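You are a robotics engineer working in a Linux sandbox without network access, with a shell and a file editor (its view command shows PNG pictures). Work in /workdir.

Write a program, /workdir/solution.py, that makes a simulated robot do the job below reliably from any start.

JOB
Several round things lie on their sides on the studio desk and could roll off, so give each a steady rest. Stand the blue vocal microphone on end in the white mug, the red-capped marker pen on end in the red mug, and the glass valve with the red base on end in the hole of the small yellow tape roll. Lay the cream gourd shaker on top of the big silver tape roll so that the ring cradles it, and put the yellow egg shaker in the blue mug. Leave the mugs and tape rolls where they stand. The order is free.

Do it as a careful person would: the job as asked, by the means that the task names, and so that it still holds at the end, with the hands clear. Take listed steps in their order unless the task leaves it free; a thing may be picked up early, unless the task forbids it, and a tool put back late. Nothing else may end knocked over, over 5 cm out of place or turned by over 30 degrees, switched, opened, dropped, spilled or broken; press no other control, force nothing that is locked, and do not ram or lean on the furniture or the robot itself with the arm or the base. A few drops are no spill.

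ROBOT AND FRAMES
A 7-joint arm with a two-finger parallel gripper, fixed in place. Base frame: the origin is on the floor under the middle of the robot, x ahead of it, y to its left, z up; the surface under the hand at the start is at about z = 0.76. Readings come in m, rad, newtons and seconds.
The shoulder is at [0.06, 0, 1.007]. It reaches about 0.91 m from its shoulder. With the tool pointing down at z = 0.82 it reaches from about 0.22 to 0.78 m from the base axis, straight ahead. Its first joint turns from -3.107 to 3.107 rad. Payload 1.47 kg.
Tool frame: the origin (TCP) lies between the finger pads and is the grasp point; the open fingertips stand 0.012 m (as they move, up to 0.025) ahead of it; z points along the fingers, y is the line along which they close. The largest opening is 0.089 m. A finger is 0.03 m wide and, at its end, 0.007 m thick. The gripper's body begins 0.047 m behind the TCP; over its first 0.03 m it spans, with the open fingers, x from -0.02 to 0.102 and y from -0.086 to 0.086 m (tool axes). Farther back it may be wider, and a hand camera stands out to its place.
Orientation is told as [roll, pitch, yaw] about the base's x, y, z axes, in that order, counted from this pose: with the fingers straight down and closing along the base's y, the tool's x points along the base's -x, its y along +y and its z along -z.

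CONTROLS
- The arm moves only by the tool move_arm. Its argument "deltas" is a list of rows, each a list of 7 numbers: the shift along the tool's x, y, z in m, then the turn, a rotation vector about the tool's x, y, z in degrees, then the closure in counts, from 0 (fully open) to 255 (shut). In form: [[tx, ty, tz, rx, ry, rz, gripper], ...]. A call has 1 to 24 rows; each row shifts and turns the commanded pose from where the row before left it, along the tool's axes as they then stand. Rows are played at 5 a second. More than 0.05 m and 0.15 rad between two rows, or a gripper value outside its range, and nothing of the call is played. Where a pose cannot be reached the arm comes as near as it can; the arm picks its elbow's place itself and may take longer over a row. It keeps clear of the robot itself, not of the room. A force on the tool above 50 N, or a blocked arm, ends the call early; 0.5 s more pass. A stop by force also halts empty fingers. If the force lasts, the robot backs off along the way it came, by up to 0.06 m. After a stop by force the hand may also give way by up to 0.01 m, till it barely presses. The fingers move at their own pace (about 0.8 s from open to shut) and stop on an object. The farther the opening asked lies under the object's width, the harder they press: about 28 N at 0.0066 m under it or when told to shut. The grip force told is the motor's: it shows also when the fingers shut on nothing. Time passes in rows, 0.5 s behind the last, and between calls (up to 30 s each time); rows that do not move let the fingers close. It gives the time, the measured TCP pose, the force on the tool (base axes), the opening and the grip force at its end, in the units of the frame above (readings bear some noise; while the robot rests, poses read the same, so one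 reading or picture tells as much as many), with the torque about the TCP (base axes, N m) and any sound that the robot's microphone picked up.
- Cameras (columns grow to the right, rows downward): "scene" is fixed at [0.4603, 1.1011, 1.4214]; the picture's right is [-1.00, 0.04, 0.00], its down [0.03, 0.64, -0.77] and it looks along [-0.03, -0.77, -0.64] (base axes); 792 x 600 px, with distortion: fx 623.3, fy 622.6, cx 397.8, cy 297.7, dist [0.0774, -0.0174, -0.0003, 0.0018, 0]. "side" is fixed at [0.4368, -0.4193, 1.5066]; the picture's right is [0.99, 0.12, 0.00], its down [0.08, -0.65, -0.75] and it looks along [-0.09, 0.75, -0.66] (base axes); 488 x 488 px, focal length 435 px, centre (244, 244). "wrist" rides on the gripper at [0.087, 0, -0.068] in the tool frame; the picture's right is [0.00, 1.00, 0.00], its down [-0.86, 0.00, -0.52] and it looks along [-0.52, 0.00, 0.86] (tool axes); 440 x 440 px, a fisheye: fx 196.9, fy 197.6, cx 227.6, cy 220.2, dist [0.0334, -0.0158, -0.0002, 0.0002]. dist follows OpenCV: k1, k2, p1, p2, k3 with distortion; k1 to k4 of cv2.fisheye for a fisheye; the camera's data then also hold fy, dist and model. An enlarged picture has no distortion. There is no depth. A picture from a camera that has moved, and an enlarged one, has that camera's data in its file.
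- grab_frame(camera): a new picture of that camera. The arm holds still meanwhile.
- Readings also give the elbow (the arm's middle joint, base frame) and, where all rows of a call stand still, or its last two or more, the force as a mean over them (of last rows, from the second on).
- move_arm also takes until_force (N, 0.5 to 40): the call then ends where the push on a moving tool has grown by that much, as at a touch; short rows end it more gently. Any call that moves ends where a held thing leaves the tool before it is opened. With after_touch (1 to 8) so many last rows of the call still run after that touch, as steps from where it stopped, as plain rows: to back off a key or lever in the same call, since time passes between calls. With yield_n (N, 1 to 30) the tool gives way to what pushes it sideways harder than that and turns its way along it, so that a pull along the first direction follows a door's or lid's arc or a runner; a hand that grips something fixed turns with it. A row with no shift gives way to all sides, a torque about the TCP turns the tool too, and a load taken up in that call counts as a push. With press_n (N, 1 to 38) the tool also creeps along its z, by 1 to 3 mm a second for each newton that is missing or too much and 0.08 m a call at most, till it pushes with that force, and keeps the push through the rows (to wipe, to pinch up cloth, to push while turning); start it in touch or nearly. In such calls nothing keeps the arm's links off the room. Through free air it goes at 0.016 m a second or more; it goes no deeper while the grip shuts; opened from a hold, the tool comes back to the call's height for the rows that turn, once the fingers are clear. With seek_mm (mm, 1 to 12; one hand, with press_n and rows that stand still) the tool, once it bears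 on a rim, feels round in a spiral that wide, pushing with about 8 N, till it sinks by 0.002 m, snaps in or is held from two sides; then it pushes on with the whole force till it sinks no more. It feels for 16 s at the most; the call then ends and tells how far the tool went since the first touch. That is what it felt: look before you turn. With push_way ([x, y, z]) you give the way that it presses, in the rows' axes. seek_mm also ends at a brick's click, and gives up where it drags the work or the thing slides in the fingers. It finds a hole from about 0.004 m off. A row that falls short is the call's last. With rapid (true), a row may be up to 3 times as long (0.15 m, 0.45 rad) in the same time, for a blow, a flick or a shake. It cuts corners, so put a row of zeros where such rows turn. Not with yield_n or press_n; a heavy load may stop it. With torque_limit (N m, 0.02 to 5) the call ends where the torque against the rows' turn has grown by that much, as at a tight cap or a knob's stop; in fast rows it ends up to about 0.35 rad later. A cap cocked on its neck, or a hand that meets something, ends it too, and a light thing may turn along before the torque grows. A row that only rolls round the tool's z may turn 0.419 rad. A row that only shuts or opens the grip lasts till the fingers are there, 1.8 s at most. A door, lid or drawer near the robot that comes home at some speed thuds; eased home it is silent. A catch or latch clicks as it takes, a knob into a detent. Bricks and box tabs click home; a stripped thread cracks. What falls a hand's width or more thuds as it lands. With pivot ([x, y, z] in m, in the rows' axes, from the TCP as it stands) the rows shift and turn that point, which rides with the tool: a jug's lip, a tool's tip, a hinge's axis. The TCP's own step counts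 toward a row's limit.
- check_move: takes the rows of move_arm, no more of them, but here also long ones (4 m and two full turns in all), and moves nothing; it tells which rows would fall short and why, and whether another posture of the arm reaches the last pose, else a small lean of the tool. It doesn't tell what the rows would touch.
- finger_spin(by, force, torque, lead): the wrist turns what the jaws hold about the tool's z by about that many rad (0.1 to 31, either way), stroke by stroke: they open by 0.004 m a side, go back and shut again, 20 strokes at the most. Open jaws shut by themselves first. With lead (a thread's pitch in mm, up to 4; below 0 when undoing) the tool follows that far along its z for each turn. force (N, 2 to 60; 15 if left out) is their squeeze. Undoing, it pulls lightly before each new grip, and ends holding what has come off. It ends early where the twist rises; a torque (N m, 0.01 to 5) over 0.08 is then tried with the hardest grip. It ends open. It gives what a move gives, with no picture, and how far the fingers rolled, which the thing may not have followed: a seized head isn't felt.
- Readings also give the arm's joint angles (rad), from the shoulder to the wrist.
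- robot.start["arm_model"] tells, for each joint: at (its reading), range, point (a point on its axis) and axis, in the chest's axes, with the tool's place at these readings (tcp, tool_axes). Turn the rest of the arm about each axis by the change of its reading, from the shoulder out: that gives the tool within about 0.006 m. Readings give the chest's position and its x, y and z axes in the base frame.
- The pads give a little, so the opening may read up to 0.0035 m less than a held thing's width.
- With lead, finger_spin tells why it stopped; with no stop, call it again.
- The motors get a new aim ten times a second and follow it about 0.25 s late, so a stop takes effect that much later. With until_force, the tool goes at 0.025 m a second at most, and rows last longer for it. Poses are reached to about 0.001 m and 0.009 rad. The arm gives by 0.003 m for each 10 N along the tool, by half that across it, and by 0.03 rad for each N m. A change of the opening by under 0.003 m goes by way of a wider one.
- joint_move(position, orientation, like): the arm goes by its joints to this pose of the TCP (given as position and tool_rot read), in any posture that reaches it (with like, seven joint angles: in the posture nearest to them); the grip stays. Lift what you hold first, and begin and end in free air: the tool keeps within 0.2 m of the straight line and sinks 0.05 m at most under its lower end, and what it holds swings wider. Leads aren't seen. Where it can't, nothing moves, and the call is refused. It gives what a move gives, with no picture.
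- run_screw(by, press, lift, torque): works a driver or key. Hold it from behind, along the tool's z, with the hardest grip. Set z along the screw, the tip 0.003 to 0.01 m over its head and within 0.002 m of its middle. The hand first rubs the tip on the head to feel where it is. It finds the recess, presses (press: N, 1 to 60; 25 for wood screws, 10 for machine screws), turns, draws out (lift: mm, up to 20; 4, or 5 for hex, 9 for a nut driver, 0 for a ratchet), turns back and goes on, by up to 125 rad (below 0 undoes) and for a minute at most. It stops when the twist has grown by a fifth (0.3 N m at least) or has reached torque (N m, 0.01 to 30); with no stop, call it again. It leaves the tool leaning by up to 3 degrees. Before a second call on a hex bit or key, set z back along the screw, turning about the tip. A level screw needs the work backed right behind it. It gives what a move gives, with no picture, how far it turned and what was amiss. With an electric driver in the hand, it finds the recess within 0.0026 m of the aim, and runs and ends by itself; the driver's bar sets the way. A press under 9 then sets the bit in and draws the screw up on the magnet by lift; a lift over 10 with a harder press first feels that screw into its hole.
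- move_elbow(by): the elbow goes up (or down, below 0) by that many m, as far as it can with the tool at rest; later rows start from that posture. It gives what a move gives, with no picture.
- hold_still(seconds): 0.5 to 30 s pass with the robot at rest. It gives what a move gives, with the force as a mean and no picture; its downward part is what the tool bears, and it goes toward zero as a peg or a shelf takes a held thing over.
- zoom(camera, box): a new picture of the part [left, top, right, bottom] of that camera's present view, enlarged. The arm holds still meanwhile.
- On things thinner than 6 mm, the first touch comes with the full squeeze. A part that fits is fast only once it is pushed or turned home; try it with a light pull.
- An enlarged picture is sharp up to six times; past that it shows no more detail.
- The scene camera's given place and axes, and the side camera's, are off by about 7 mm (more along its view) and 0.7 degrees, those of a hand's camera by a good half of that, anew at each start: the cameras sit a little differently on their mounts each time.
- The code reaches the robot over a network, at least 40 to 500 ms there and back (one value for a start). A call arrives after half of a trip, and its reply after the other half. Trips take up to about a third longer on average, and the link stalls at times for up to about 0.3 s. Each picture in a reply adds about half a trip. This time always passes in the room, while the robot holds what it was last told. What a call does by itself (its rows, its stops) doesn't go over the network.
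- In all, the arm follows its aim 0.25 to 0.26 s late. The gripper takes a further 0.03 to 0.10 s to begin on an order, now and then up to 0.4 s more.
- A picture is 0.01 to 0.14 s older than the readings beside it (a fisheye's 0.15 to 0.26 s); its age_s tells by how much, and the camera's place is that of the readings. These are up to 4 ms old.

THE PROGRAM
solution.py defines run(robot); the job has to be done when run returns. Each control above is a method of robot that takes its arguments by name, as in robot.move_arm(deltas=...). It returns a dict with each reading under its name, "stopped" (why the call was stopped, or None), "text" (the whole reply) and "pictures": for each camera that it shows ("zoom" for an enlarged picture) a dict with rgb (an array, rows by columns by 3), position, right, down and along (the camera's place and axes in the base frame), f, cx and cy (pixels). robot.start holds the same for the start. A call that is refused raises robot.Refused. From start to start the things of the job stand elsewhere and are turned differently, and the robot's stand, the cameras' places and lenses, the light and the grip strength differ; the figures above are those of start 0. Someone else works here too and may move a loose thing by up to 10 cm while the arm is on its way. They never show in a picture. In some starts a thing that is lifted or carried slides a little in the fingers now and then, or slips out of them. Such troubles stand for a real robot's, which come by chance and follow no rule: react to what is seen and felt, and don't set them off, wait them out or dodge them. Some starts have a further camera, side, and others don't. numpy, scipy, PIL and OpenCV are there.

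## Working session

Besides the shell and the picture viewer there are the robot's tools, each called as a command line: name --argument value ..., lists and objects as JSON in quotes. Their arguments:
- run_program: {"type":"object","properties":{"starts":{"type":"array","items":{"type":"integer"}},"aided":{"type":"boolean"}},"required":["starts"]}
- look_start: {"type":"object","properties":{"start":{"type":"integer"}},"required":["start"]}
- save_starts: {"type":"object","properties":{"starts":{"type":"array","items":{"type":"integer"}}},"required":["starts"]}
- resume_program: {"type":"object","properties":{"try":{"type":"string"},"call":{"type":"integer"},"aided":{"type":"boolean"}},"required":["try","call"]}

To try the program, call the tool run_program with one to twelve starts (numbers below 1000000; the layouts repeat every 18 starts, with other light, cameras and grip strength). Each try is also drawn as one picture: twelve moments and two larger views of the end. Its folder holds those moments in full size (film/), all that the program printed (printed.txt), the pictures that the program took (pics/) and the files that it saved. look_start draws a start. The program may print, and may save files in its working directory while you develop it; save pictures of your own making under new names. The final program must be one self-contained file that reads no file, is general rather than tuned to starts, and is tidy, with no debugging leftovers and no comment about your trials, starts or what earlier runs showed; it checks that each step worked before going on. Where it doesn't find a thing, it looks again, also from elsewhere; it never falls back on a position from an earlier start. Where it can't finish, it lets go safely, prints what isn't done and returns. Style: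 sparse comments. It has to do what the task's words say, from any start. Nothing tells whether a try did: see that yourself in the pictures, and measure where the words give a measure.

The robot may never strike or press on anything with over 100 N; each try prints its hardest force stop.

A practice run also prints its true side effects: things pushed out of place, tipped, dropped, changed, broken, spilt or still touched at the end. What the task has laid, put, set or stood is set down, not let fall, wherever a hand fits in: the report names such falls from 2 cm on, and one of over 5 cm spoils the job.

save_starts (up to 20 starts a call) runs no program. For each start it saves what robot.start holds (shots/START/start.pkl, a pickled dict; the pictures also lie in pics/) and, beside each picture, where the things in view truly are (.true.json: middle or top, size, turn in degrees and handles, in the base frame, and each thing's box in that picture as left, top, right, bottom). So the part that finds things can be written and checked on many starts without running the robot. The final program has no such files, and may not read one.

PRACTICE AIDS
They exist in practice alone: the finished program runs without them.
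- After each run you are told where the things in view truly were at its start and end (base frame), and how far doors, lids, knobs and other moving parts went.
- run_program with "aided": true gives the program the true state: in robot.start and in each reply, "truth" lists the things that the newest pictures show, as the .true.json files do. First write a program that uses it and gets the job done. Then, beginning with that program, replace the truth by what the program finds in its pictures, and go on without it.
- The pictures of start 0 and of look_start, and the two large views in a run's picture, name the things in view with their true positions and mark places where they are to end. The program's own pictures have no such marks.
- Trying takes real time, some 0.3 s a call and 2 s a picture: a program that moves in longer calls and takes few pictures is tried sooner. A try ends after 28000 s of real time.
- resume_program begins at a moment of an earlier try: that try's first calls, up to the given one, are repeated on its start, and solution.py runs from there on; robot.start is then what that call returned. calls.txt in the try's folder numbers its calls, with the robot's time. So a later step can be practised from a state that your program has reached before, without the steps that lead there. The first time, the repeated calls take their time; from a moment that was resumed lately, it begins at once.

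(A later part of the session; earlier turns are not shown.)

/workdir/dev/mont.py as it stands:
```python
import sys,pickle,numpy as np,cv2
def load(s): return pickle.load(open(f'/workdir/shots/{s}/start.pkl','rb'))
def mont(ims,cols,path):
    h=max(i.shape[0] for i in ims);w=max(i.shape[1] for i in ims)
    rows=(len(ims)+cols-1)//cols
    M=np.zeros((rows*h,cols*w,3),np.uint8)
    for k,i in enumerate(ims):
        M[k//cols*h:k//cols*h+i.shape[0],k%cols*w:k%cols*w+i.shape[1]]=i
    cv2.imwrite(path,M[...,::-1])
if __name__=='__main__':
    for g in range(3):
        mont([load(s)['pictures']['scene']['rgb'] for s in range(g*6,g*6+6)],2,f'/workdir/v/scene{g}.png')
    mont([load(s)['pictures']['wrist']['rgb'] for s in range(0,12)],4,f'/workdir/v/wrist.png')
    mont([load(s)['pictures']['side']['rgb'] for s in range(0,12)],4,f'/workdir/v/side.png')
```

```bash
cd /workdir; ls runs/002_start0 runs/002_start0/*/; cat runs/002_start0/calls.txt | cut -c1-200; cut -c1-700 runs/002_start0/printed.txt | sed -n '1p;4,5p;14,24p'; python3 - <<'E'
import sys; sys.path.insert(0,'dev')
from mont import *
import glob
fs=sorted(glob.glob('runs/002_start0/pics/*zoom*.png'))
mont([cv2.imread(f)[...,::-1] for f in fs],3,'v/a.png')
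E
```

```text
runs/002_start0:
calls.txt
film
film.png
pics
printed.txt
solution.py

runs/002_start0/film/:
00_0s.png
01_0s.png
02_8s.png
03_8s.png
04_8s.png
05_8s.png
06_8s.png
07_8s.png
08_8s.png
09_8s.png
10_9s.png
11_9s.png

runs/002_start0/pics/:
000_scene.json
000_scene.png
000_side.json
000_side.png
000_wrist.json
000_wrist.png
001_zoom.json
001_zoom.png
002_zoom.json
002_zoom.png
003_zoom.json
003_zoom.png
004_zoom.json
004_zoom.png
005_zoom.json
005_zoom.png
006_zoom.json
006_zoom.png
012_scene.json
012_scene.png
013_wrist.json
013_wrist.png
1 0.1 s zoom
2 0.4 s zoom
3 0.7 s zoom
4 1.0 s zoom
5 1.2 s zoom
6 1.5 s zoom
7 3.0 s move_arm
8 3.2 s check_move
9 3.4 s check_move
10 7.6 s joint_move
11 7.7 s grab_frame
12 8.0 s grab_frame
13 9.2 s hold_still
/workdir/runs/002_start0 3.13.15 (main, Aug  5 2026, 12:25:43) [GCC 15.3.0] 2
{'stopped': None, 'text': '6.03 times; it has an f, cx and cy of its own', '6.03 times; it has an f, cx and cy of its own': '', 'pictures': {'zoom': {'position': array([0.4603, 1.1011, 1.4214]), 'right': array([-0.9992,  0.0409,  0.    ]), 'down': array([ 0.0261,  0.637 , -0.7704]), 'along': array([-0.0315, -0.7698, -0.6375]), 'f': 3755.9, 'cx': -37.1, 'cy': -314.3, 'age_s': 0.099, 'rgb': (600, 792, 3)}}}
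2.1253182888031006
{'stopped': None, 'text': '1.70 times; it has an f, cx and cy of its own', '1.70 times; it has an f, cx and cy of its own': '', 'pictures': {'zoom': {'position': array([0.0631, 0.4846, 1.1635]), 'right': array([-2.0e-04,  1.0e+00,  1.1e-03]), 'down': array([ 8.554e-01, -4.000e-04,  5.181e-01]), 'along': array([ 0.5181,  0.0011, -0.8554]), 'f': 334.6, 'cx': 226.5, 'cy': 207.5, 'age_s': 0.231, 'rgb': (440, 440, 3)}}}
10.640405893325806
{'stopped': None, 'text': "clock: 3.0\nposition: [0.3121, 0.4835, 1.0952]\ntool_rot: [0.0, 0.002, 0.002]\nforce: [-0.7, 0.0, -0.6]\ntorque: [0.03, -0.05, -0.01]\ngrip_width: 0.0887\ngripper_force: 0.1\njoint angles: [1.161, 0.255, -0.089, 1.354, 0.024, 1.534, -2.068]\nelbow: [0.1144, 0.111, 1.2753]\njoints allow a turn about the tool's z of: [5.236, -1.047]\nchest position: [0.0, 0.0001, 1.007]\nchest axes: [[1.0, 0.0, 0.0], [0.0, 1.0, 0.0], [0.0, 0.0, 1.0]]", 'clock': 3.0, 'position': [0.3121, 0.4835, 1.0952], 'tool_rot': [0.0, 0.002, 0.002], 'force': [-0.7, 0.0, -0.6], 'torque': [0.03, -0.05, -0.01], 'grip_width': 0.0887, 'gripper_force': 0.1, 'joint angles': [1.161, 0.255, -0.089, 1.354, 
12.073343515396118
{'stopped': None, 'text': 'would fall short: row 1 (row 1: the arm is stretched; short by 0.443 m and 0.0 rad; no clear posture reaches the last pose from here)', 'would fall short': 'row 1 (row 1: the arm is stretched; short by 0.443 m and 0.0 rad; no clear posture reaches the last pose from here)', 'pictures': {}}
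12.628368616104126
{'stopped': None, 'text': 'every row is in reach', 'every row is in reach': '', 'pictures': {}}
12.93299651145935
{'stopped': None, 'text': 'clock: 7.6\nposition: [0.3501, 0.4, 0.9992]\ntool_rot: [0.012, -1.202, 0.789]\nforce: [0.6, -0.5, -0.1]\ntorque: [-0.01, 0.04, -0.08]\ngrip_width: 0.0887\ngripper_force: 0.0\njoint angles: [-0.061, -0.522, 1.079, 2.471, 3.016, 0.241, 0.606]\nelbow: [-0.0631, 0.0576, 1.272]\nchest position: [0.0, 0.0001, 1.007]\nchest axes: [[1.0, 0.0, 0.0], [0.0, 1.0, 0.0], [0.0, 0.0, 1.0]]', 'clock': 7.6, 'position': [0.3501, 0.4, 0.9992], 'tool_rot': [0.012, -1.202, 0.789], 'force': [0.6, -0.5, -0.1], 'torque': [-0.01, 0.04, -0.08], 'grip_width': 0.0887, 'gripper_force': 0.0, 'joint angles': [-0.061, -0.522, 1.079, 2.471, 3.016, 0.241, 0.606], 'elbow': [-0.0631, 0.0576, 1.272], '
16.69487762451172
{'stopped': None, 'text': 'taken', 'taken': '', 'pictures': {'scene': {'position': array([0.4603, 1.1011, 1.4214]), 'right': array([-0.9992,  0.0409,  0.    ]), 'down': array([ 0.0261,  0.637 , -0.7704]), 'along': array([-0.0315, -0.7698, -0.6375]), 'f': 623.3, 'cx': 397.8, 'cy': 297.7, 'fy': 622.6, 'dist': array([ 0.0774, -0.0174, -0.0003,  0.0018,  0.    ]), 'model': 'radial', 'age_s': 0.095, 'rgb': (600, 792, 3)}}}
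```

View /workdir/v/a.png

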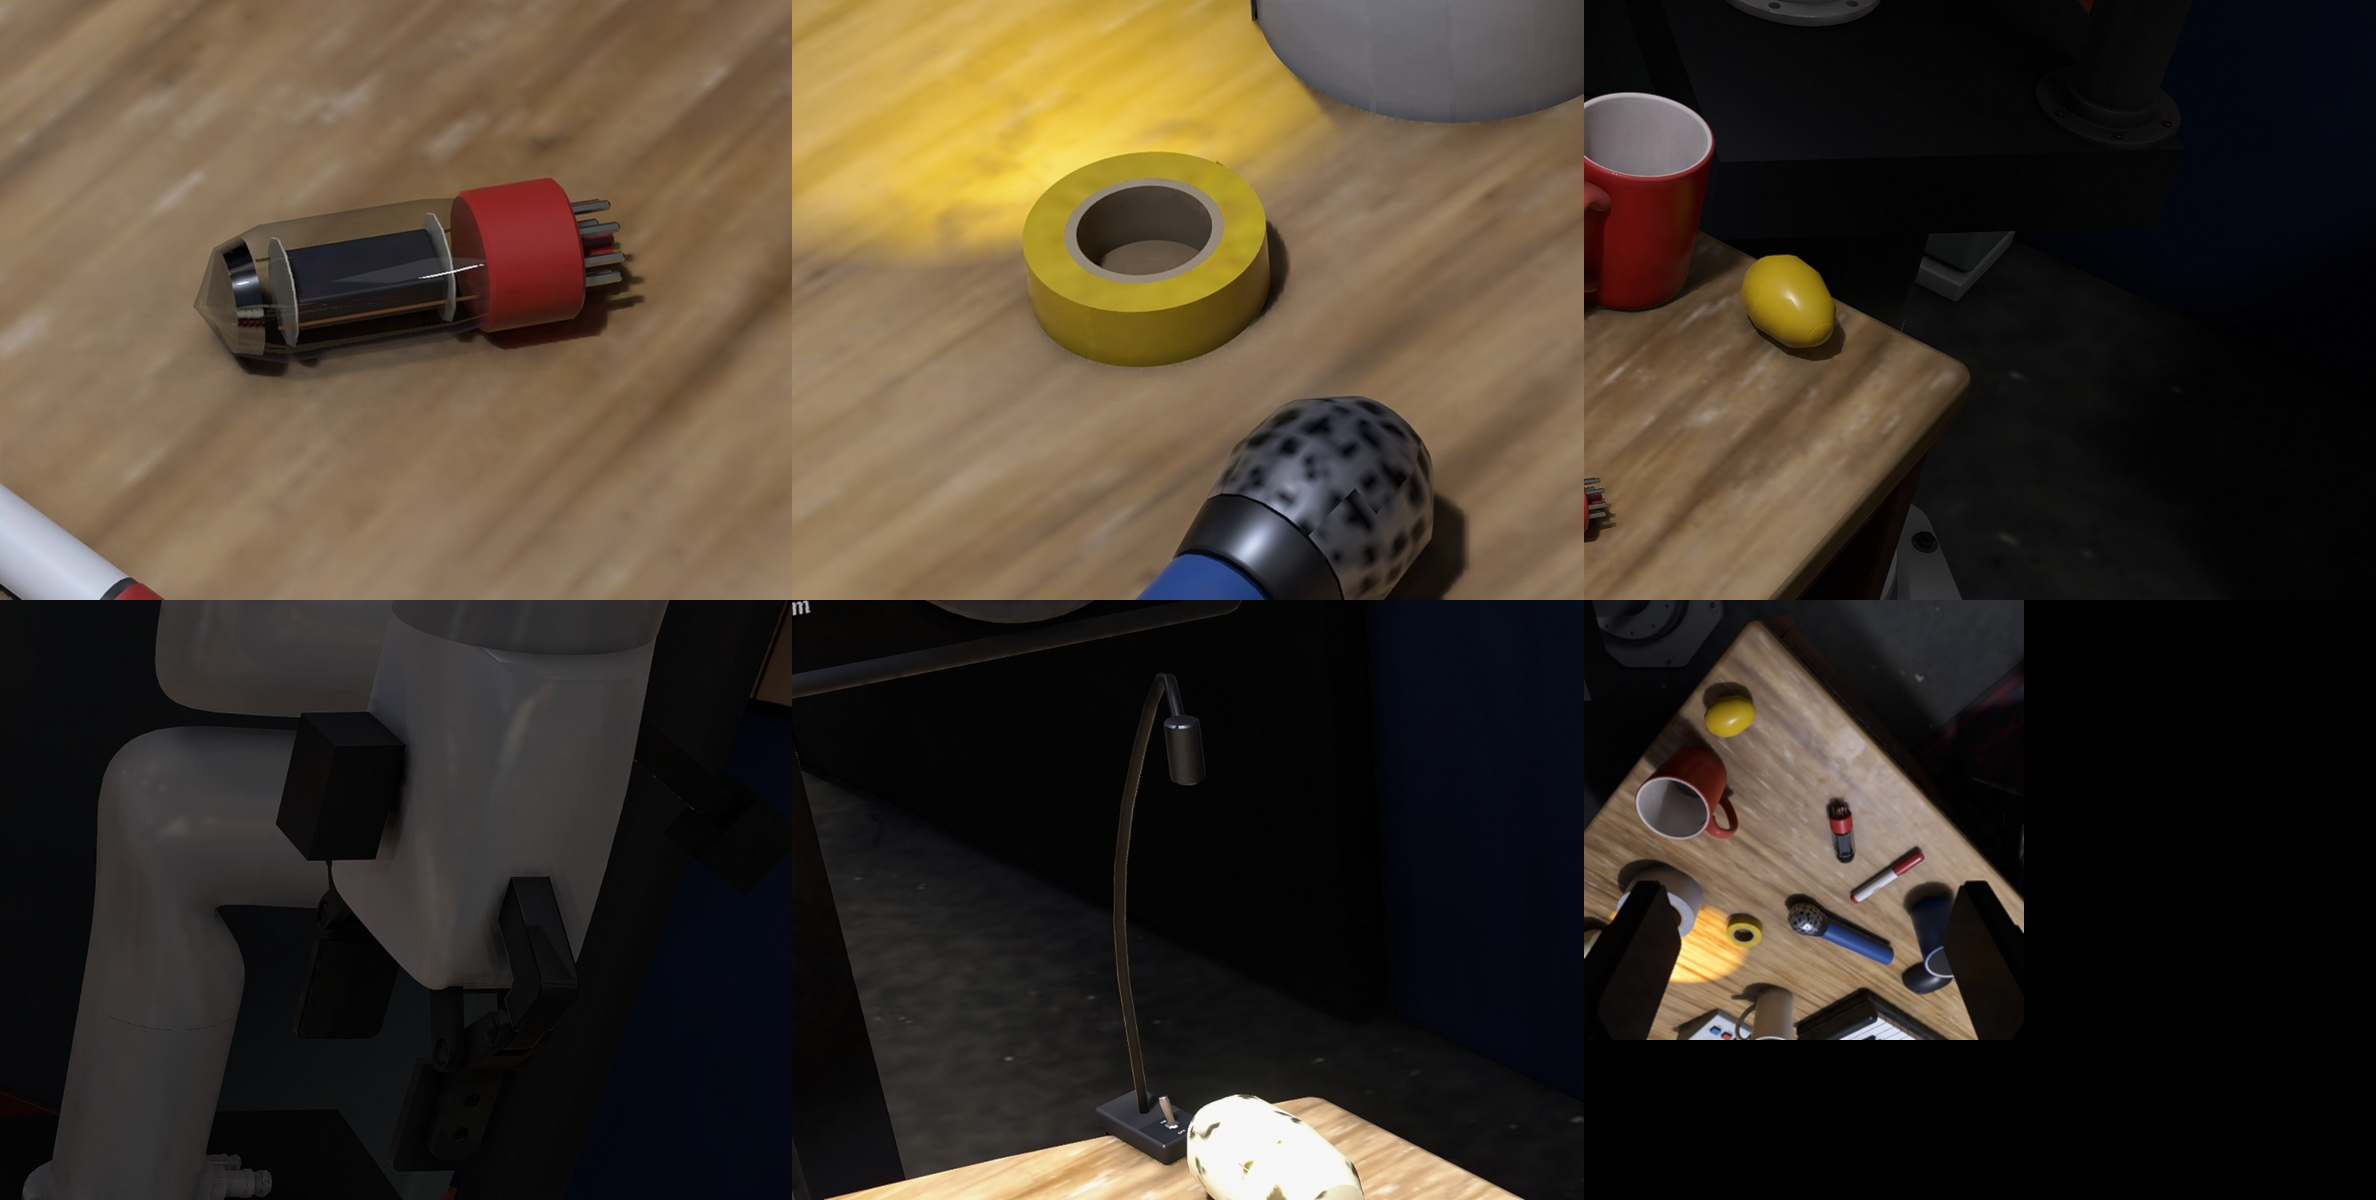

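```bash
cd /workdir; cat > dev/base.py <<'E'
import numpy as np, cv2, pickle, json
from scipy.spatial.transform import Rotation as Rot
R0=np.diag([-1.,1,-1]); UP=np.array([0,0,1.])
def unit(v): v=np.asarray(v,float); return v/np.linalg.norm(v,axis=-1,keepdims=True)
def rv(v): return Rot.from_rotvec(v).as_matrix()
def rot_of(r): return Rot.from_euler('xyz',r['tool_rot']).as_matrix()@R0
def rpy(R): return Rot.from_matrix(R@R0).as_euler('xyz')
class Cam:
    def __init__(s,p):
        s.rgb=p.get('rgb'); s.pos=np.array(p['position'],float)
        s.R=Rot.from_matrix(np.array([p['right'],p['down'],p['along']])).as_matrix()
        s.f=p['f']; s.fy=p.get('fy',s.f); s.cx=p['cx']; s.cy=p['cy']; s.dist=p.get('dist'); s.model=p.get('model')
    def project(s,P):
        c=(np.asarray(P)-s.pos)@s.R.T
        if s.model=='fisheye':
            r=np.hypot(c[...,0],c[...,1])+1e-12; t=np.arctan2(r,c[...,2]); k=s.dist; t2=t*t
            g=t*(1+t2*(k[0]+t2*(k[1]+t2*(k[2]+t2*k[3]))))/r; x=c[...,0]*g; y=c[...,1]*g
        else:
            z=np.maximum(c[...,2],1e-6); x=c[...,0]/z; y=c[...,1]/z
            if s.model=='radial':
                k1,k2,p1,p2,k3=s.dist; r2=np.minimum(x*x+y*y,2); g=1+r2*(k1+r2*(k2+r2*k3))
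                x,y=x*g+2*p1*x*y+p2*(r2+2*x*x), y*g+p1*(r2+2*y*y)+2*p2*x*y
        return np.stack([s.f*x+s.cx,s.fy*y+s.cy],-1)
    def ray(s,uv):
        uv=np.asarray(uv,float); x=(uv[...,0]-s.cx)/s.f; y=(uv[...,1]-s.cy)/s.fy
        K=np.eye(3)
        if s.model=='fisheye':
            o=cv2.fisheye.undistortPoints(np.stack([x,y],-1).reshape(-1,1,2),K,np.array(s.dist)).reshape(uv.shape); x,y=o[...,0],o[...,1]
        elif s.model=='radial':
            o=cv2.undistortPoints(np.stack([x,y],-1).reshape(-1,1,2),K,np.array(s.dist)).reshape(uv.shape); x,y=o[...,0],o[...,1]
        return unit(np.stack([x,y,np.ones_like(x)],-1)@s.R)
    def onplane(s,uv,z):
        d=s.ray(uv); return s.pos+d*((z-s.pos[2])/d[...,2])[...,None]
    def rectify(s,o,a,b,ra,rb,step):
        A,B=np.meshgrid(np.arange(ra[0],ra[1],step),np.arange(rb[0],rb[1],step))
        uv=s.project(np.asarray(o)+A[...,None]*a+B[...,None]*b).astype(np.float32)
        return cv2.remap(s.rgb,uv[...,0],uv[...,1],cv2.INTER_LINEAR)
def loadcam(path):
    p=json.load(open(path[:-4]+'.json')); p['rgb']=cv2.imread(path)[...,::-1].copy(); return Cam(p)
class Arm:
    def __init__(s,robot):
        s.robot=robot; s.grip=0; s.note(robot.start); s.cams={c:Cam(p) for c,p in robot.start['pictures'].items()} 
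    def note(s,r):
        s.r=r
        if 'position' in r: s.p=np.array(r['position']); s.R=rot_of(r); s.q=np.array(r['joint angles'])
        return r
    def rows(s,path,step=0.04,turn=0.13):
        p,R=s.p,s.R; rows=[]
        for p1,R1 in path:
            p1=np.asarray(p1,float)
            w=Rot.from_matrix(R.T@R1).as_rotvec(); n=int(max(1,np.ceil(np.linalg.norm(p1-p)/step),np.ceil(np.linalg.norm(w)/turn)))
            d=(p1-p)/n
            for i in range(n):
                rows.append([*(R.T@d),*np.degrees(w/n),s.grip]); R=R@rv(w/n)
            p=p1
        return [[float(x) for x in r] for r in rows]
    def go(s,p,R=None,step=0.04,turn=0.13,**kw): return s.follow([(p,s.R if R is None else R)],step,turn,**kw)
    def follow(s,path,step=0.04,turn=0.13,**kw):
        rows=s.rows(path,step,turn)
        for i in range(0,len(rows),24):
            r=s.note(s.robot.move_arm(deltas=rows[i:i+24],**kw))
            if r['stopped']: print('STOP',r['stopped']); break
        return r
    def fingers(s,c):
        s.grip=c; return s.note(s.robot.move_arm(deltas=[[0,0,0,0,0,0,c]]))
    def mount(s):
        c=Cam(s.robot.start['pictures']['wrist']); R=rot_of(s.robot.start); p=np.array(s.robot.start['position'])
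        return R.T@(c.pos-p), c.R@R
    def wristcam(s):
        t,M=s.mount(); c=Cam(s.robot.start['pictures']['wrist']); c.pos=s.p+s.R@t; c.R=M@s.R.T; return c
    def zoom(s,cam,P,rad):
        c=s.wristcam() if cam=='wrist' else s.cams[cam]
        u=c.project(P); h=c.f*rad/np.linalg.norm(P-c.pos)
        return Cam(s.robot.zoom(camera=cam,box=[float(u[0]-h),float(u[1]-h),float(u[0]+h),float(u[1]+h)])['pictures']['zoom'])
def frame(z,x):
    z=unit(z); x=unit(x-np.dot(x,z)*z); return np.stack([x,np.cross(z,x),z],1)
E
cat > solution.py <<'E'
import sys; sys.path.insert(0,'/workdir/dev')
from base import *
def run(robot):
    a=Arm(robot); T=robot.start['truth']
    if isinstance(T,dict): T=T['things']
    t,M=a.mount(); print(t,M)
    log=[]
    order=['egg shaker','amplifier valve','marker pen','vocal microphone','insulating tape','duct tape','gourd shaker']
    things=[[x for x in T if x['name']==n][0] for n in order]
    things.insert(1,min([x for x in T if x['name']=='mug'],key=lambda x:np.hypot(*x['centre'][:2])))
    for th in things:
        c=np.array(th['centre']); az=np.arctan2(c[1],c[0]-.06); rad=np.array([np.cos(az),np.sin(az),0]); tang=np.cross(UP,rad)
        # camera straight above, on the far side of the hand
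        for h in (0.3,):
            tilt=np.radians(31)
            if np.hypot(c[0]-.06,c[1])<0.45: R=frame(-UP*np.cos(tilt)+tang*np.sin(tilt),tang)
            else: R=frame(-UP*np.cos(tilt)+rad*np.sin(tilt),rad)
            p=c+UP*h-R@t
            if th['name']=='gourd shaker': p=p+UP*0.1
            a.go(p,R); a.note(robot.hold_still(seconds=0.5))
            print(th['name'],np.round(a.p-p,4),a.q)
            log.append((th,a.zoom('wrist',c,max(th['size'])*0.62)))
    pickle.dump(log,open('log.pkl','wb'))
E
```

```text
(no output)
```

run_program --starts '[14]' --aided true

```text
start 14: the program ran to its end; ended at 43 s after 24 calls; force stops 0; side effects: none; picture: runs/003_start14/film.png
truly, at the start (base frame, m): gourd shaker middle [0.607, 0.192, 0.795], turned 94.0 degrees; duct tape middle [0.45, 0.103, 0.784], turned -160.0 degrees; egg shaker middle [0.344, 0.568, 0.781], turned 5.0 degrees; mug middle [0.489, 0.682, 0.807], turned 20.0 degrees; marker pen middle [0.412, 0.52, 0.769], turned 58.0 degrees; mug middle [0.328, 0.298, 0.807], turned 122.0 degrees; vocal microphone middle [0.557, 0.529, 0.784], turned -58.0 degrees; mug middle [0.753, 0.383, 0.807], turned 118.0 degrees; amplifier valve middle [0.409, 0.388, 0.775], turned 130.0 degrees; insulating tape middle [0.554, 0.337, 0.769], turned 26.0 degrees
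truly, at the end (base frame, m): gourd shaker middle [0.607, 0.192, 0.795], turned 94.0 degrees; duct tape middle [0.45, 0.103, 0.784], turned -160.0 degrees; egg shaker middle [0.344, 0.568, 0.781], turned 5.0 degrees; mug middle [0.489, 0.682, 0.807], turned 20.0 degrees; marker pen middle [0.412, 0.52, 0.769], turned 58.0 degrees; mug middle [0.328, 0.298, 0.807], turned 122.0 degrees; vocal microphone middle [0.557, 0.529, 0.784], turned -58.0 degrees; mug middle [0.753, 0.383, 0.807], turned 118.0 degrees; amplifier valve middle [0.409, 0.388, 0.775], turned 130.0 degrees; insulating tape middle [0.554, 0.337, 0.769], turned 26.0 degrees; right gooseneck lamp switch middle [0.668, -0.081, 0.789], turned to 38.0 degrees (shut 0.0, open 38.0); transport remote save button middle [0.852, 0.207, 0.788], slid to -0.0 (shut 0.0, open 0.004); transport remote tempo knob middle [0.893, 0.189, 0.804], turned to 180.0 degrees (shut 0.0, open 270.0); transport remote record button middle [0.876, 0.228, 0.788], slid to -0.0 (shut 0.0, open 0.004)
truly, parts that move: desk writing board slides from 0 (shut) to 320 (open) mm: 0 at the start, 0 to 0 on the way, 0 at the end; keyboard c six key turns from 0 (shut) to 2 (open) degrees: -0 at the start, -0 to -0 on the way, -0 at the end; keyboard b five key turns from 0 (shut) to 2 (open) degrees: -0 at the start, -0 to -0 on the way, -0 at the end; keyboard a five key turns from 0 (shut) to 2 (open) degrees: -0 at the start, -0 to -0 on the way, -0 at the end; keyboard a sharp five key turns from 0 (shut) to 2 (open) degrees: -0 at the start, -0 to -0 on the way, -0 at the end; transport remote save button slides from 0 (shut) to 4 (open) mm: -0 at the start, -0 to -0 on the way, -0 at the end; transport remote record button slides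 from 0 (shut) to 4 (open) mm: -0 at the start, -0 to -0 on the way, -0 at the end; transport remote play button slides from 0 (shut) to 4 (open) mm: -0 at the start, -0 to -0 on the way, -0 at the end
[ 0.0866  0.0005 -0.0671] [[-3.88069233e-04  9.99999873e-01 -3.22147412e-04]
 [-8.55731890e-01 -4.98768555e-04 -5.17419253e-01]
 [-5.17419348e-01  7.48773211e-05  8.55731975e-01]]
egg shaker [ 0.0002 -0.0007  0.0014] [ 1.4    0.103 -0.297  2.108  0.066  0.394 -0.047]
mug [-0.0011  0.0011 -0.0011] [ 1.258 -0.175 -0.747  2.126  0.407  1.342 -2.011]
amplifier valve [ 0.0001 -0.0006 -0.0008] [ 0.798 -0.257  0.042  2.52   0.04   0.335 -0.03 ]
marker pen [ 0.0003 -0.0001  0.0002] [ 0.836  0.098  0.14   2.154 -0.03   0.349  0.016]
vocal microphone [-0.0013 -0.0006  0.0011] [ 0.757  0.382  0.068  1.712 -0.051  0.51   0.035]
insulating tape [-0.0003  0.0012 -0.0005] [ 0.618  0.005 -0.016  2.265 -0.017  0.328  0.017]
duct tape [ 0.0008 -0.0008  0.0001] [ 0.555 -0.117 -0.646  2.149  0.457  1.312 -2.08 ]
gourd shaker [-0.0004 -0.0002 -0.0009] [ 0.349 -0.182 -0.01   2.091 -0.003  0.693  0.012]
```

```bash
cd /workdir; cat > dev/show1.py <<'E'
import sys; sys.path.insert(0,'/workdir/dev')
from base import *; from mont import mont
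log=pickle.load(open('runs/003_start14/log.pkl','rb'))
ims=[]
for th,c in log:
    o=np.array(th['centre']); y=np.radians(th['yaw'])
    if th['size'][1]>th['size'][0]: y+=np.pi/2
    if 'tape' in th['name'] or th['name']=='mug': o[2]=th['foot_top_z'][1]
    a=np.array([np.cos(y),np.sin(y),0]); b=-np.cross(UP,a)
    h=np.ceil(max(th['size'])*0.6*100)/100; step=2*h/600
    im=c.rectify(o,a,b,(-h,h),(-h*.75,h*.75),step).copy()
    for k in range(-int(h*100),int(h*100)+1):
        x=int(round((k/100+h)/step)); cv2.line(im,(x,0),(x,12),(0,255,0),1); cv2.putText(im,str(k),(x-5,26),0,.4,(0,255,0))
        x=int(round((k/100+h*.75)/step)); cv2.line(im,(0,x),(12,x),(0,255,0),1)
    cv2.putText(im,f'{step*1000:.3f}mm/px',(400,440),0,.6,(0,255,0))
    ims.append(im[:450,:600])
mont(ims,3,'v/a.png')
E
python3 dev/show1.py
```

```text
(no output)
```

View /workdir/v/a.png

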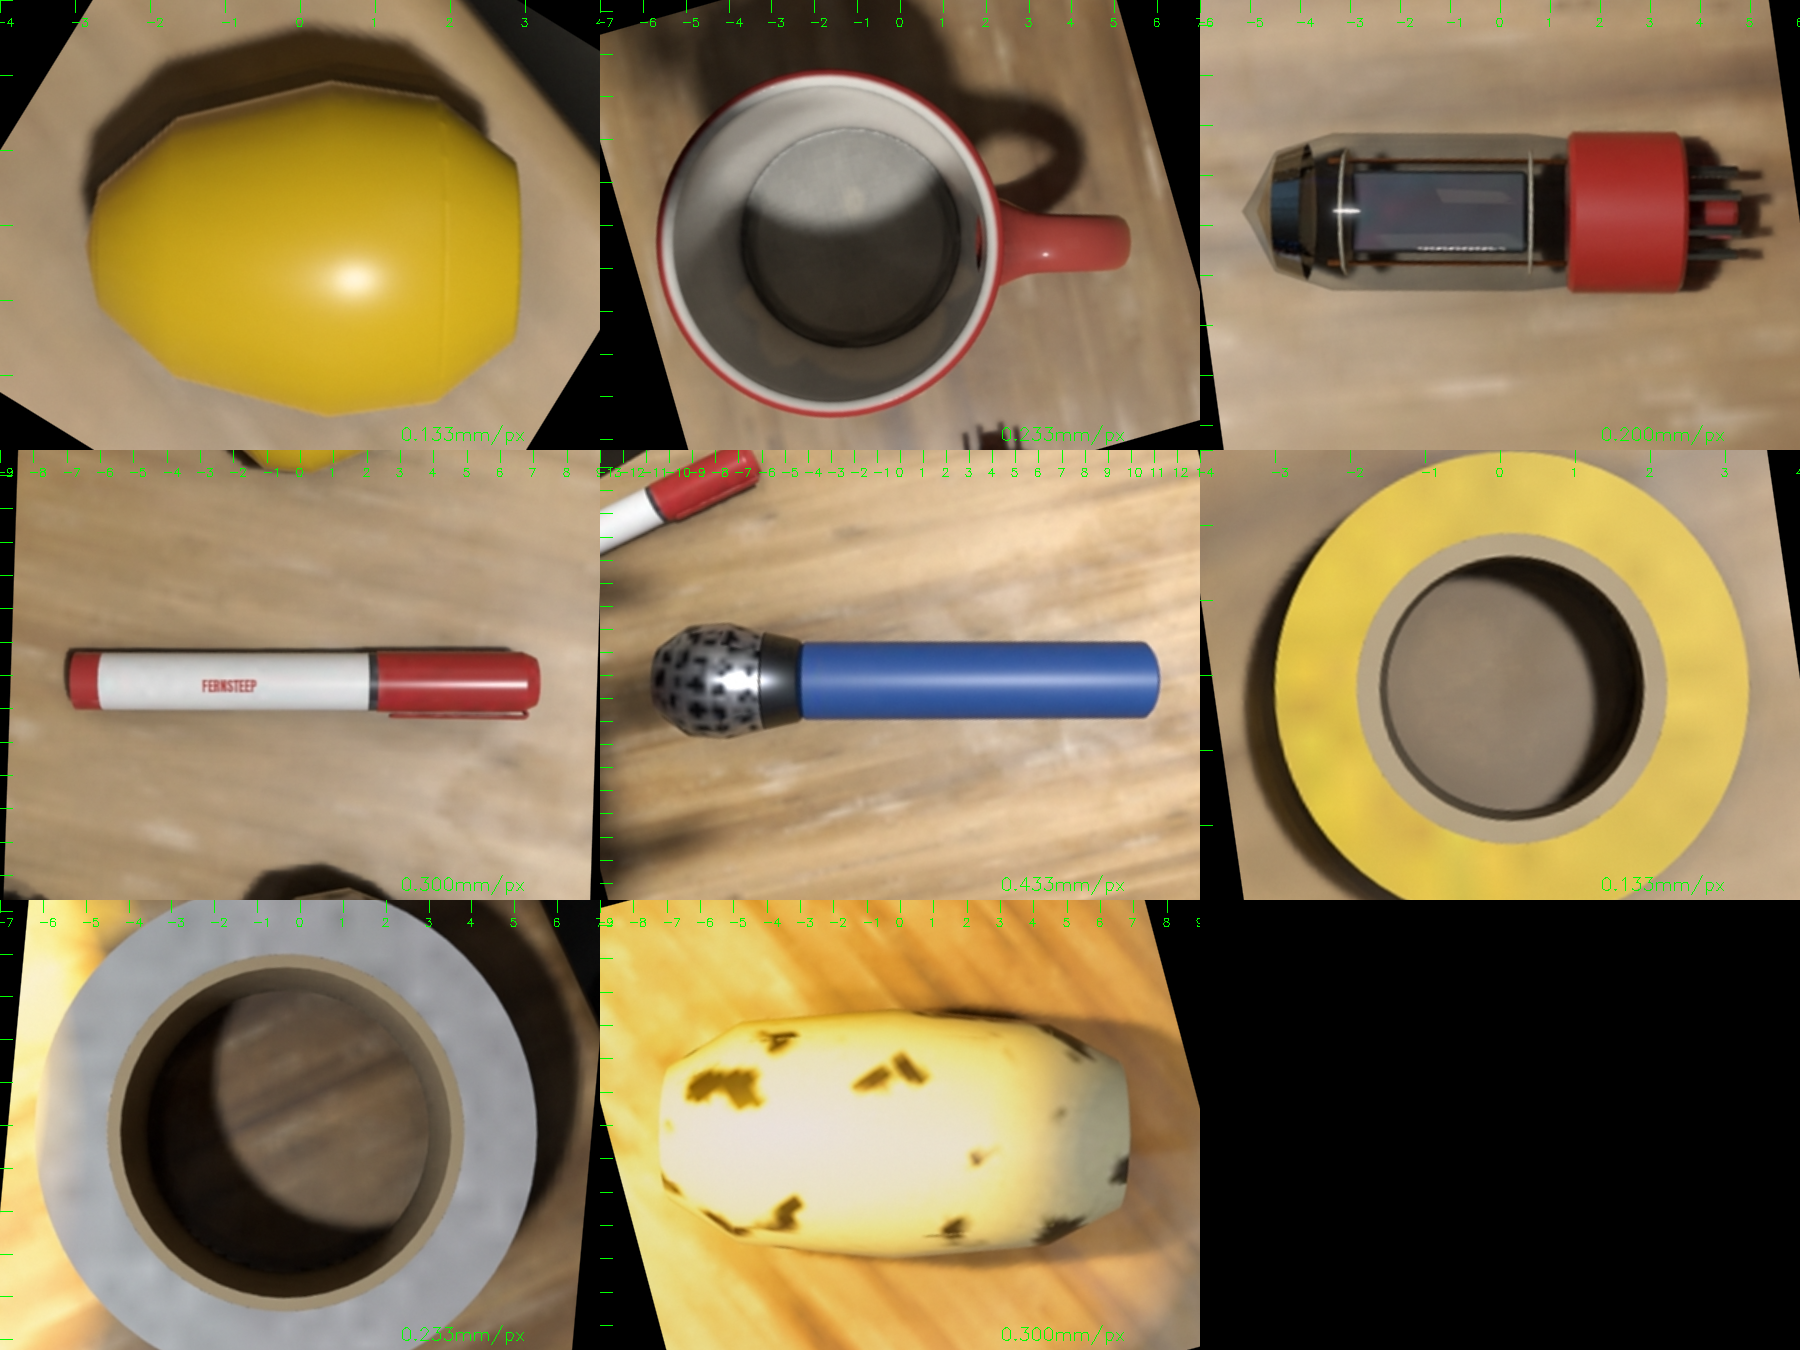

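```bash
cd /workdir; cat > solution.py <<'E'
import sys; sys.path.insert(0,'/workdir/dev')
from base import *
def run(robot):
    a=Arm(robot); sc=a.cams['scene']; log=[]
    p=np.array([0.42,0.36,0.97]); d=unit(p-sc.pos); r=unit(np.cross(d,UP)); dn=np.cross(d,r)
    z=unit(r*0.8+dn*0.6)
    for x,g in ((-np.cross(z,d),0),(d,0),(d,128)):
        R=frame(z,x)
        a.note(robot.joint_move(position=p.tolist(),orientation=rpy(R).tolist()))
        a.fingers(g); a.note(robot.hold_still(seconds=0.5)); print(a.q,a.r['grip_width'])
        log.append((a.p,a.R,a.zoom('scene',a.p-0.11*z,0.17)))
    log.append((a.p,a.R,a.zoom('scene',a.p-0.02*z,0.06)))
    for g in (0,30,60,90,120,150,180,210,240,255):
        print(g,a.fingers(g)['grip_width'],a.r['clock'],a.r['gripper_force'])
    a.fingers(0)
    log2=[]
    for p in ([0.45,0.2,1.15],[0.6,0.22,1.15],[0.42,0.0,1.2],[0.58,0.05,1.2]):
        R=frame(-UP,np.array([-1,0.3,0]))
        a.note(robot.joint_move(position=p,orientation=rpy(R).tolist(),like=[0,0,0,1.6,0,1.5,-2.9]))
        log2.append(Cam(robot.grab_frame(camera='wrist')['pictures']['wrist']))
    pickle.dump((log,log2),open('log.pkl','wb'))
E
```

```text
(no output)
```

run_program --starts '[14]'

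```text
start 14: the program crashed; ended at 1 s after 1 calls; force stops 0; side effects: none; picture: runs/004_start14/film.png
truly, at the start (base frame, m): gourd shaker middle [0.607, 0.192, 0.795], turned 94.0 degrees; duct tape middle [0.45, 0.103, 0.784], turned -160.0 degrees; egg shaker middle [0.344, 0.568, 0.781], turned 5.0 degrees; mug middle [0.489, 0.682, 0.807], turned 20.0 degrees; marker pen middle [0.412, 0.52, 0.769], turned 58.0 degrees; mug middle [0.328, 0.298, 0.807], turned 122.0 degrees; vocal microphone middle [0.557, 0.529, 0.784], turned -58.0 degrees; mug middle [0.753, 0.383, 0.807], turned 118.0 degrees; amplifier valve middle [0.409, 0.388, 0.775], turned 130.0 degrees; insulating tape middle [0.554, 0.337, 0.769], turned 26.0 degrees
truly, at the end (base frame, m): gourd shaker middle [0.607, 0.192, 0.795], turned 94.0 degrees; duct tape middle [0.45, 0.103, 0.784], turned -160.0 degrees; egg shaker middle [0.344, 0.568, 0.781], turned 5.0 degrees; mug middle [0.489, 0.682, 0.807], turned 20.0 degrees; marker pen middle [0.412, 0.52, 0.769], turned 58.0 degrees; mug middle [0.328, 0.298, 0.807], turned 122.0 degrees; vocal microphone middle [0.557, 0.529, 0.784], turned -58.0 degrees; mug middle [0.753, 0.383, 0.807], turned 118.0 degrees; amplifier valve middle [0.409, 0.388, 0.775], turned 130.0 degrees; insulating tape middle [0.554, 0.337, 0.769], turned 26.0 degrees
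Traceback (most recent call last):
  File "solution.py", line 9, in run
    a.note(robot.joint_move(position=p.tolist(),orientation=rpy(R).tolist()))
           ~~~~~~~~~~~~~~~~^^^^^^^^^^^^^^^^^^^^^^^^^^^^^^^^^^^^^^^^^^^^^^^^^
Refused: it found no way there; nothing moved
```

```bash
cd /workdir; cat >> dev/base.py <<'E'
def skew(a): return np.array([[0,-a[2],a[1]],[a[2],0,-a[0]],[-a[1],a[0],0]])
class Chain:
    def __init__(s,start):
        m=start['arm_model']; s.at=np.array(m['at']); s.lo,s.hi=np.array(m['range']).T
        o=np.array(start['chest position']); s.pt=np.array(m['point'])+o; s.ax=unit(m['axis']); s.tcp=np.array(m['tcp'])+o
        s.T=Rot.from_matrix(np.array(m['tool_axes']).T).as_matrix(); s.K=np.array([skew(a) for a in s.ax]); s.K2=s.K@s.K
    def fk(s,q):
        d=q-s.at; n=len(q); R=np.broadcast_to(np.eye(3),(n,3,3)); t=np.zeros((n,3)); P=np.empty((n,7,3)); A=np.empty((n,7,3))
        for i in range(7):
            P[:,i]=R@s.pt[i]+t; A[:,i]=R@s.ax[i]
            R=R@(np.eye(3)+np.sin(d[:,i])[:,None,None]*s.K[i]+(1-np.cos(d[:,i]))[:,None,None]*s.K2[i])
            t=P[:,i]-R@s.pt[i]
        return R@s.tcp+t,R@s.T,P,A
    def ik(s,q,p,R,iters=30,bias=0.1):
        q=q.copy()
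        for k in range(iters+1):
            p1,R1,P,A=s.fk(q)
            e=np.concatenate([p-p1,0.3*Rot.from_matrix(R@R1.transpose(0,2,1)).as_rotvec()],1)
            if k==iters: break
            J=np.concatenate([np.cross(A,p1[:,None]-P),0.3*A],2).transpose(0,2,1)
            z=np.zeros_like(q); z[:,2]=-bias*q[:,2]
            dq=z+(J.transpose(0,2,1)@np.linalg.solve(J@J.transpose(0,2,1)+2e-4*np.eye(6),e[...,None]-J@z[...,None]))[...,0]
            dq/=np.maximum(1,np.abs(dq).max(1,keepdims=True)/0.4)
            q=np.clip(q+dq,s.lo+0.05,s.hi-0.05)
        return q,np.linalg.norm(e,axis=1)
    def solve(s,p,R):
        az=np.arctan2(p[1],p[0]-.06); q=np.array([[az,0,0,1.6,j5,1.4,j7] for j7 in(-2.4,-.8,.8,2.4) for j5 in (0,-1,1)])
        q,e=s.ik(q,np.tile(p,(len(q),1)),np.tile(R,(len(q),1,1)),60)
        i=np.argmin(e*1000+np.abs(q[:,4])*.2); return q[i],e[i]
E
cat > solution.py <<'E'
import sys; sys.path.insert(0,'/workdir/dev')
from base import *
def run(robot):
    a=Arm(robot); ch=Chain(robot.start); sc=a.cams['scene']; log=[]
    def jm(p,R):
        q,e=ch.solve(np.array(p),R); print('ik',np.round(q,2),e)
        if e>0.003: return False
        try: a.note(robot.joint_move(position=[float(x) for x in p],orientation=rpy(R).tolist(),like=q.tolist()))
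        except robot.Refused as ex: print(ex); return False
        print('got',a.q); return True
    p=np.array([0.46,0.36,0.98]); d=unit(p-sc.pos); r=unit(np.cross(d,UP)); dn=np.cross(d,r)
    z=unit(-r*0.7+dn*0.7)
    for x,g in ((np.cross(z,d),0),(d,0),(d,128)):
        R=frame(z,x)
        if not jm(p,R): continue
        a.fingers(g); a.note(robot.hold_still(seconds=0.5)); print(a.q,a.r['grip_width'])
        log.append((a.p,a.R,a.zoom('scene',a.p-0.11*z,0.17)))
    log.append((a.p,a.R,a.zoom('scene',a.p-0.02*z,0.06)))
    for g in (0,30,60,90,120,150,180,210,240,255):
        print(g,a.fingers(g)['grip_width'],a.r['clock'],a.r['gripper_force'])
    a.fingers(0)
    log2=[]
    for p in ([0.45,0.2,1.15],[0.6,0.22,1.15],[0.42,0.0,1.2],[0.58,0.05,1.2]):
        R=frame(-UP,np.array([-1,0.9,0]))
        jm(p,R)
        log2.append(Cam(robot.grab_frame(camera='wrist')['pictures']['wrist']))
    pickle.dump((log,log2),open('log.pkl','wb'))
E
```

```text
(no output)
```

run_program --starts '[14]' --aided true

```text
start 14: the program ran to its end; ended at 53 s after 32 calls; force stops 0; side effects: none; picture: runs/005_start14/film.png
truly, at the start (base frame, m): gourd shaker middle [0.607, 0.192, 0.795], turned 94.0 degrees; duct tape middle [0.45, 0.103, 0.784], turned -160.0 degrees; egg shaker middle [0.344, 0.568, 0.781], turned 5.0 degrees; mug middle [0.489, 0.682, 0.807], turned 20.0 degrees; marker pen middle [0.412, 0.52, 0.769], turned 58.0 degrees; mug middle [0.328, 0.298, 0.807], turned 122.0 degrees; vocal microphone middle [0.557, 0.529, 0.784], turned -58.0 degrees; mug middle [0.753, 0.383, 0.807], turned 118.0 degrees; amplifier valve middle [0.409, 0.388, 0.775], turned 130.0 degrees; insulating tape middle [0.554, 0.337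, 0.769], turned 26.0 degrees
truly, at the end (base frame, m): gourd shaker middle [0.607, 0.192, 0.795], turned 94.0 degrees; duct tape middle [0.45, 0.103, 0.784], turned -160.0 degrees; egg shaker middle [0.344, 0.568, 0.781], turned 5.0 degrees; mug middle [0.489, 0.682, 0.807], turned 20.0 degrees; marker pen middle [0.412, 0.52, 0.769], turned 58.0 degrees; mug middle [0.328, 0.298, 0.807], turned 122.0 degrees; vocal microphone middle [0.557, 0.529, 0.784], turned -58.0 degrees; mug middle [0.753, 0.383, 0.807], turned 118.0 degrees; amplifier valve middle [0.409, 0.388, 0.775], turned 130.0 degrees; insulating tape middle [0.554, 0.337, 0.769], turned 26.0 degrees; monitor speaker middle [0.926, -0.204, 1.192], turned -148.0 degrees; right gooseneck lamp switch middle [0.668, -0.081, 0.789], turned to 38.0 degrees (shut 0.0, open 38.0)
truly, parts that move: desk writing board slides from 0 (shut) to 320 (open) mm: 0 at the start, 0 to 0 on the way, 0 at the end; keyboard c six key turns from 0 (shut) to 2 (open) degrees: -0 at the start, -0 to -0 on the way, -0 at the end; keyboard b five key turns from 0 (shut) to 2 (open) degrees: -0 at the start, -0 to -0 on the way, -0 at the end; transport remote save button slides from 0 (shut) to 4 (open) mm: -0 at the start, -0 to -0 on the way, -0 at the end; right gooseneck lamp switch turns from 0 (shut) to 38 (open) degrees: 38 at the start, 38 to 38 on the way, 38 at the end
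ik [ 0.41  0.11 -0.01  2.14  1.28  1.08  1.99] 1.8416184779329485e-07
got [ 0.433  0.113 -0.031  2.142  1.283  1.082  1.988]
[ 0.435  0.112 -0.031  2.142  1.283  1.082  1.986] 0.0886
ik [ 2.21 -0.87 -1.57  2.24  0.25  0.5   1.04] 0.00012208626677114127
got [ 2.213 -0.845 -1.58   2.238  0.295  0.511  1.012]
[ 2.211 -0.843 -1.576  2.238  0.297  0.51   1.014] 0.0886
ik [ 2.21 -0.87 -1.57  2.24  0.25  0.5   1.04] 0.00012208626677114127
got [ 2.211 -0.843 -1.576  2.238  0.297  0.51   1.014]
[ 2.211 -0.843 -1.576  2.238  0.297  0.51   1.014] 0.0439
0 0.0883 23.9 0.0
30 0.0783 25.3 0.0
60 0.0672 26.7 0.0
90 0.0574 28.1 0.2
120 0.0474 29.6 0.1
150 0.0365 31.0 0.0
180 0.0265 32.4 0.0
210 0.0158 33.8 0.2
240 0.0047 35.3 0.1
255 0.0 36.7 16.1
ik [ 0.47 -0.1   0.    1.62 -0.    1.62 -1.93] 1.355930522280609e-09
got [ 0.525 -0.098 -0.049  1.623 -0.002  1.616 -1.932]
ik [ 0.39  0.55 -0.    0.74 -0.    1.85 -2.02] 2.7633563720112227e-09
got [ 0.419  0.555 -0.072  0.742  0.044  1.847 -2.037]
ik [-0.   -0.3   0.    1.67 -0.    1.77 -2.41] 5.257675132634473e-09
got [ 0.024 -0.304 -0.017  1.674 -0.007  1.768 -2.402]
ik [ 0.1   0.33 -0.    0.93 -0.    1.88 -2.31] 1.1447819689751256e-10
got [ 0.079  0.33   0.03   0.929 -0.014  1.883 -2.306]
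```

```bash
cd /workdir; cat > dev/show1.py <<'E'
import sys; sys.path.insert(0,'/workdir/dev')
from base import *; from mont import mont
log,log2=pickle.load(open('runs/005_start14/log.pkl','rb'))
ims=[]
for k,(p,R,c) in enumerate(log):
    if k==2: continue
    a=R[:,0] if k==0 else R[:,1]
    ra,rb,step=((-.15,.15),(-.27,.03),.0005) if k<3 else ((-.075,.075),(-.11,.04),.00025)
    im=c.rectify(p,a,R[:,2],ra,rb,step)[:600,:600]; im=(255*(im/255.)**.55).astype(np.uint8)
    for j in range(-30,30):
        x=int(round((j/100-ra[0])/step)); cv2.line(im,(x,0),(x,8),(0,255,0),1)
        if j%2==0: cv2.putText(im,str(j),(x-5,22),0,.4,(0,255,0))
        x=int(round((j/100-rb[0])/step)); cv2.line(im,(0,x),(8,x),(0,255,0),1)
        if j%2==0: cv2.putText(im,str(j),(10,x+4),0,.4,(0,255,0))
    ims.append(im)
mont(ims,3,'v/a.png')
mont([c.rgb for c in log2],4,'v/b.png')
E
python3 dev/show1.py
```

```text
(no output)
```

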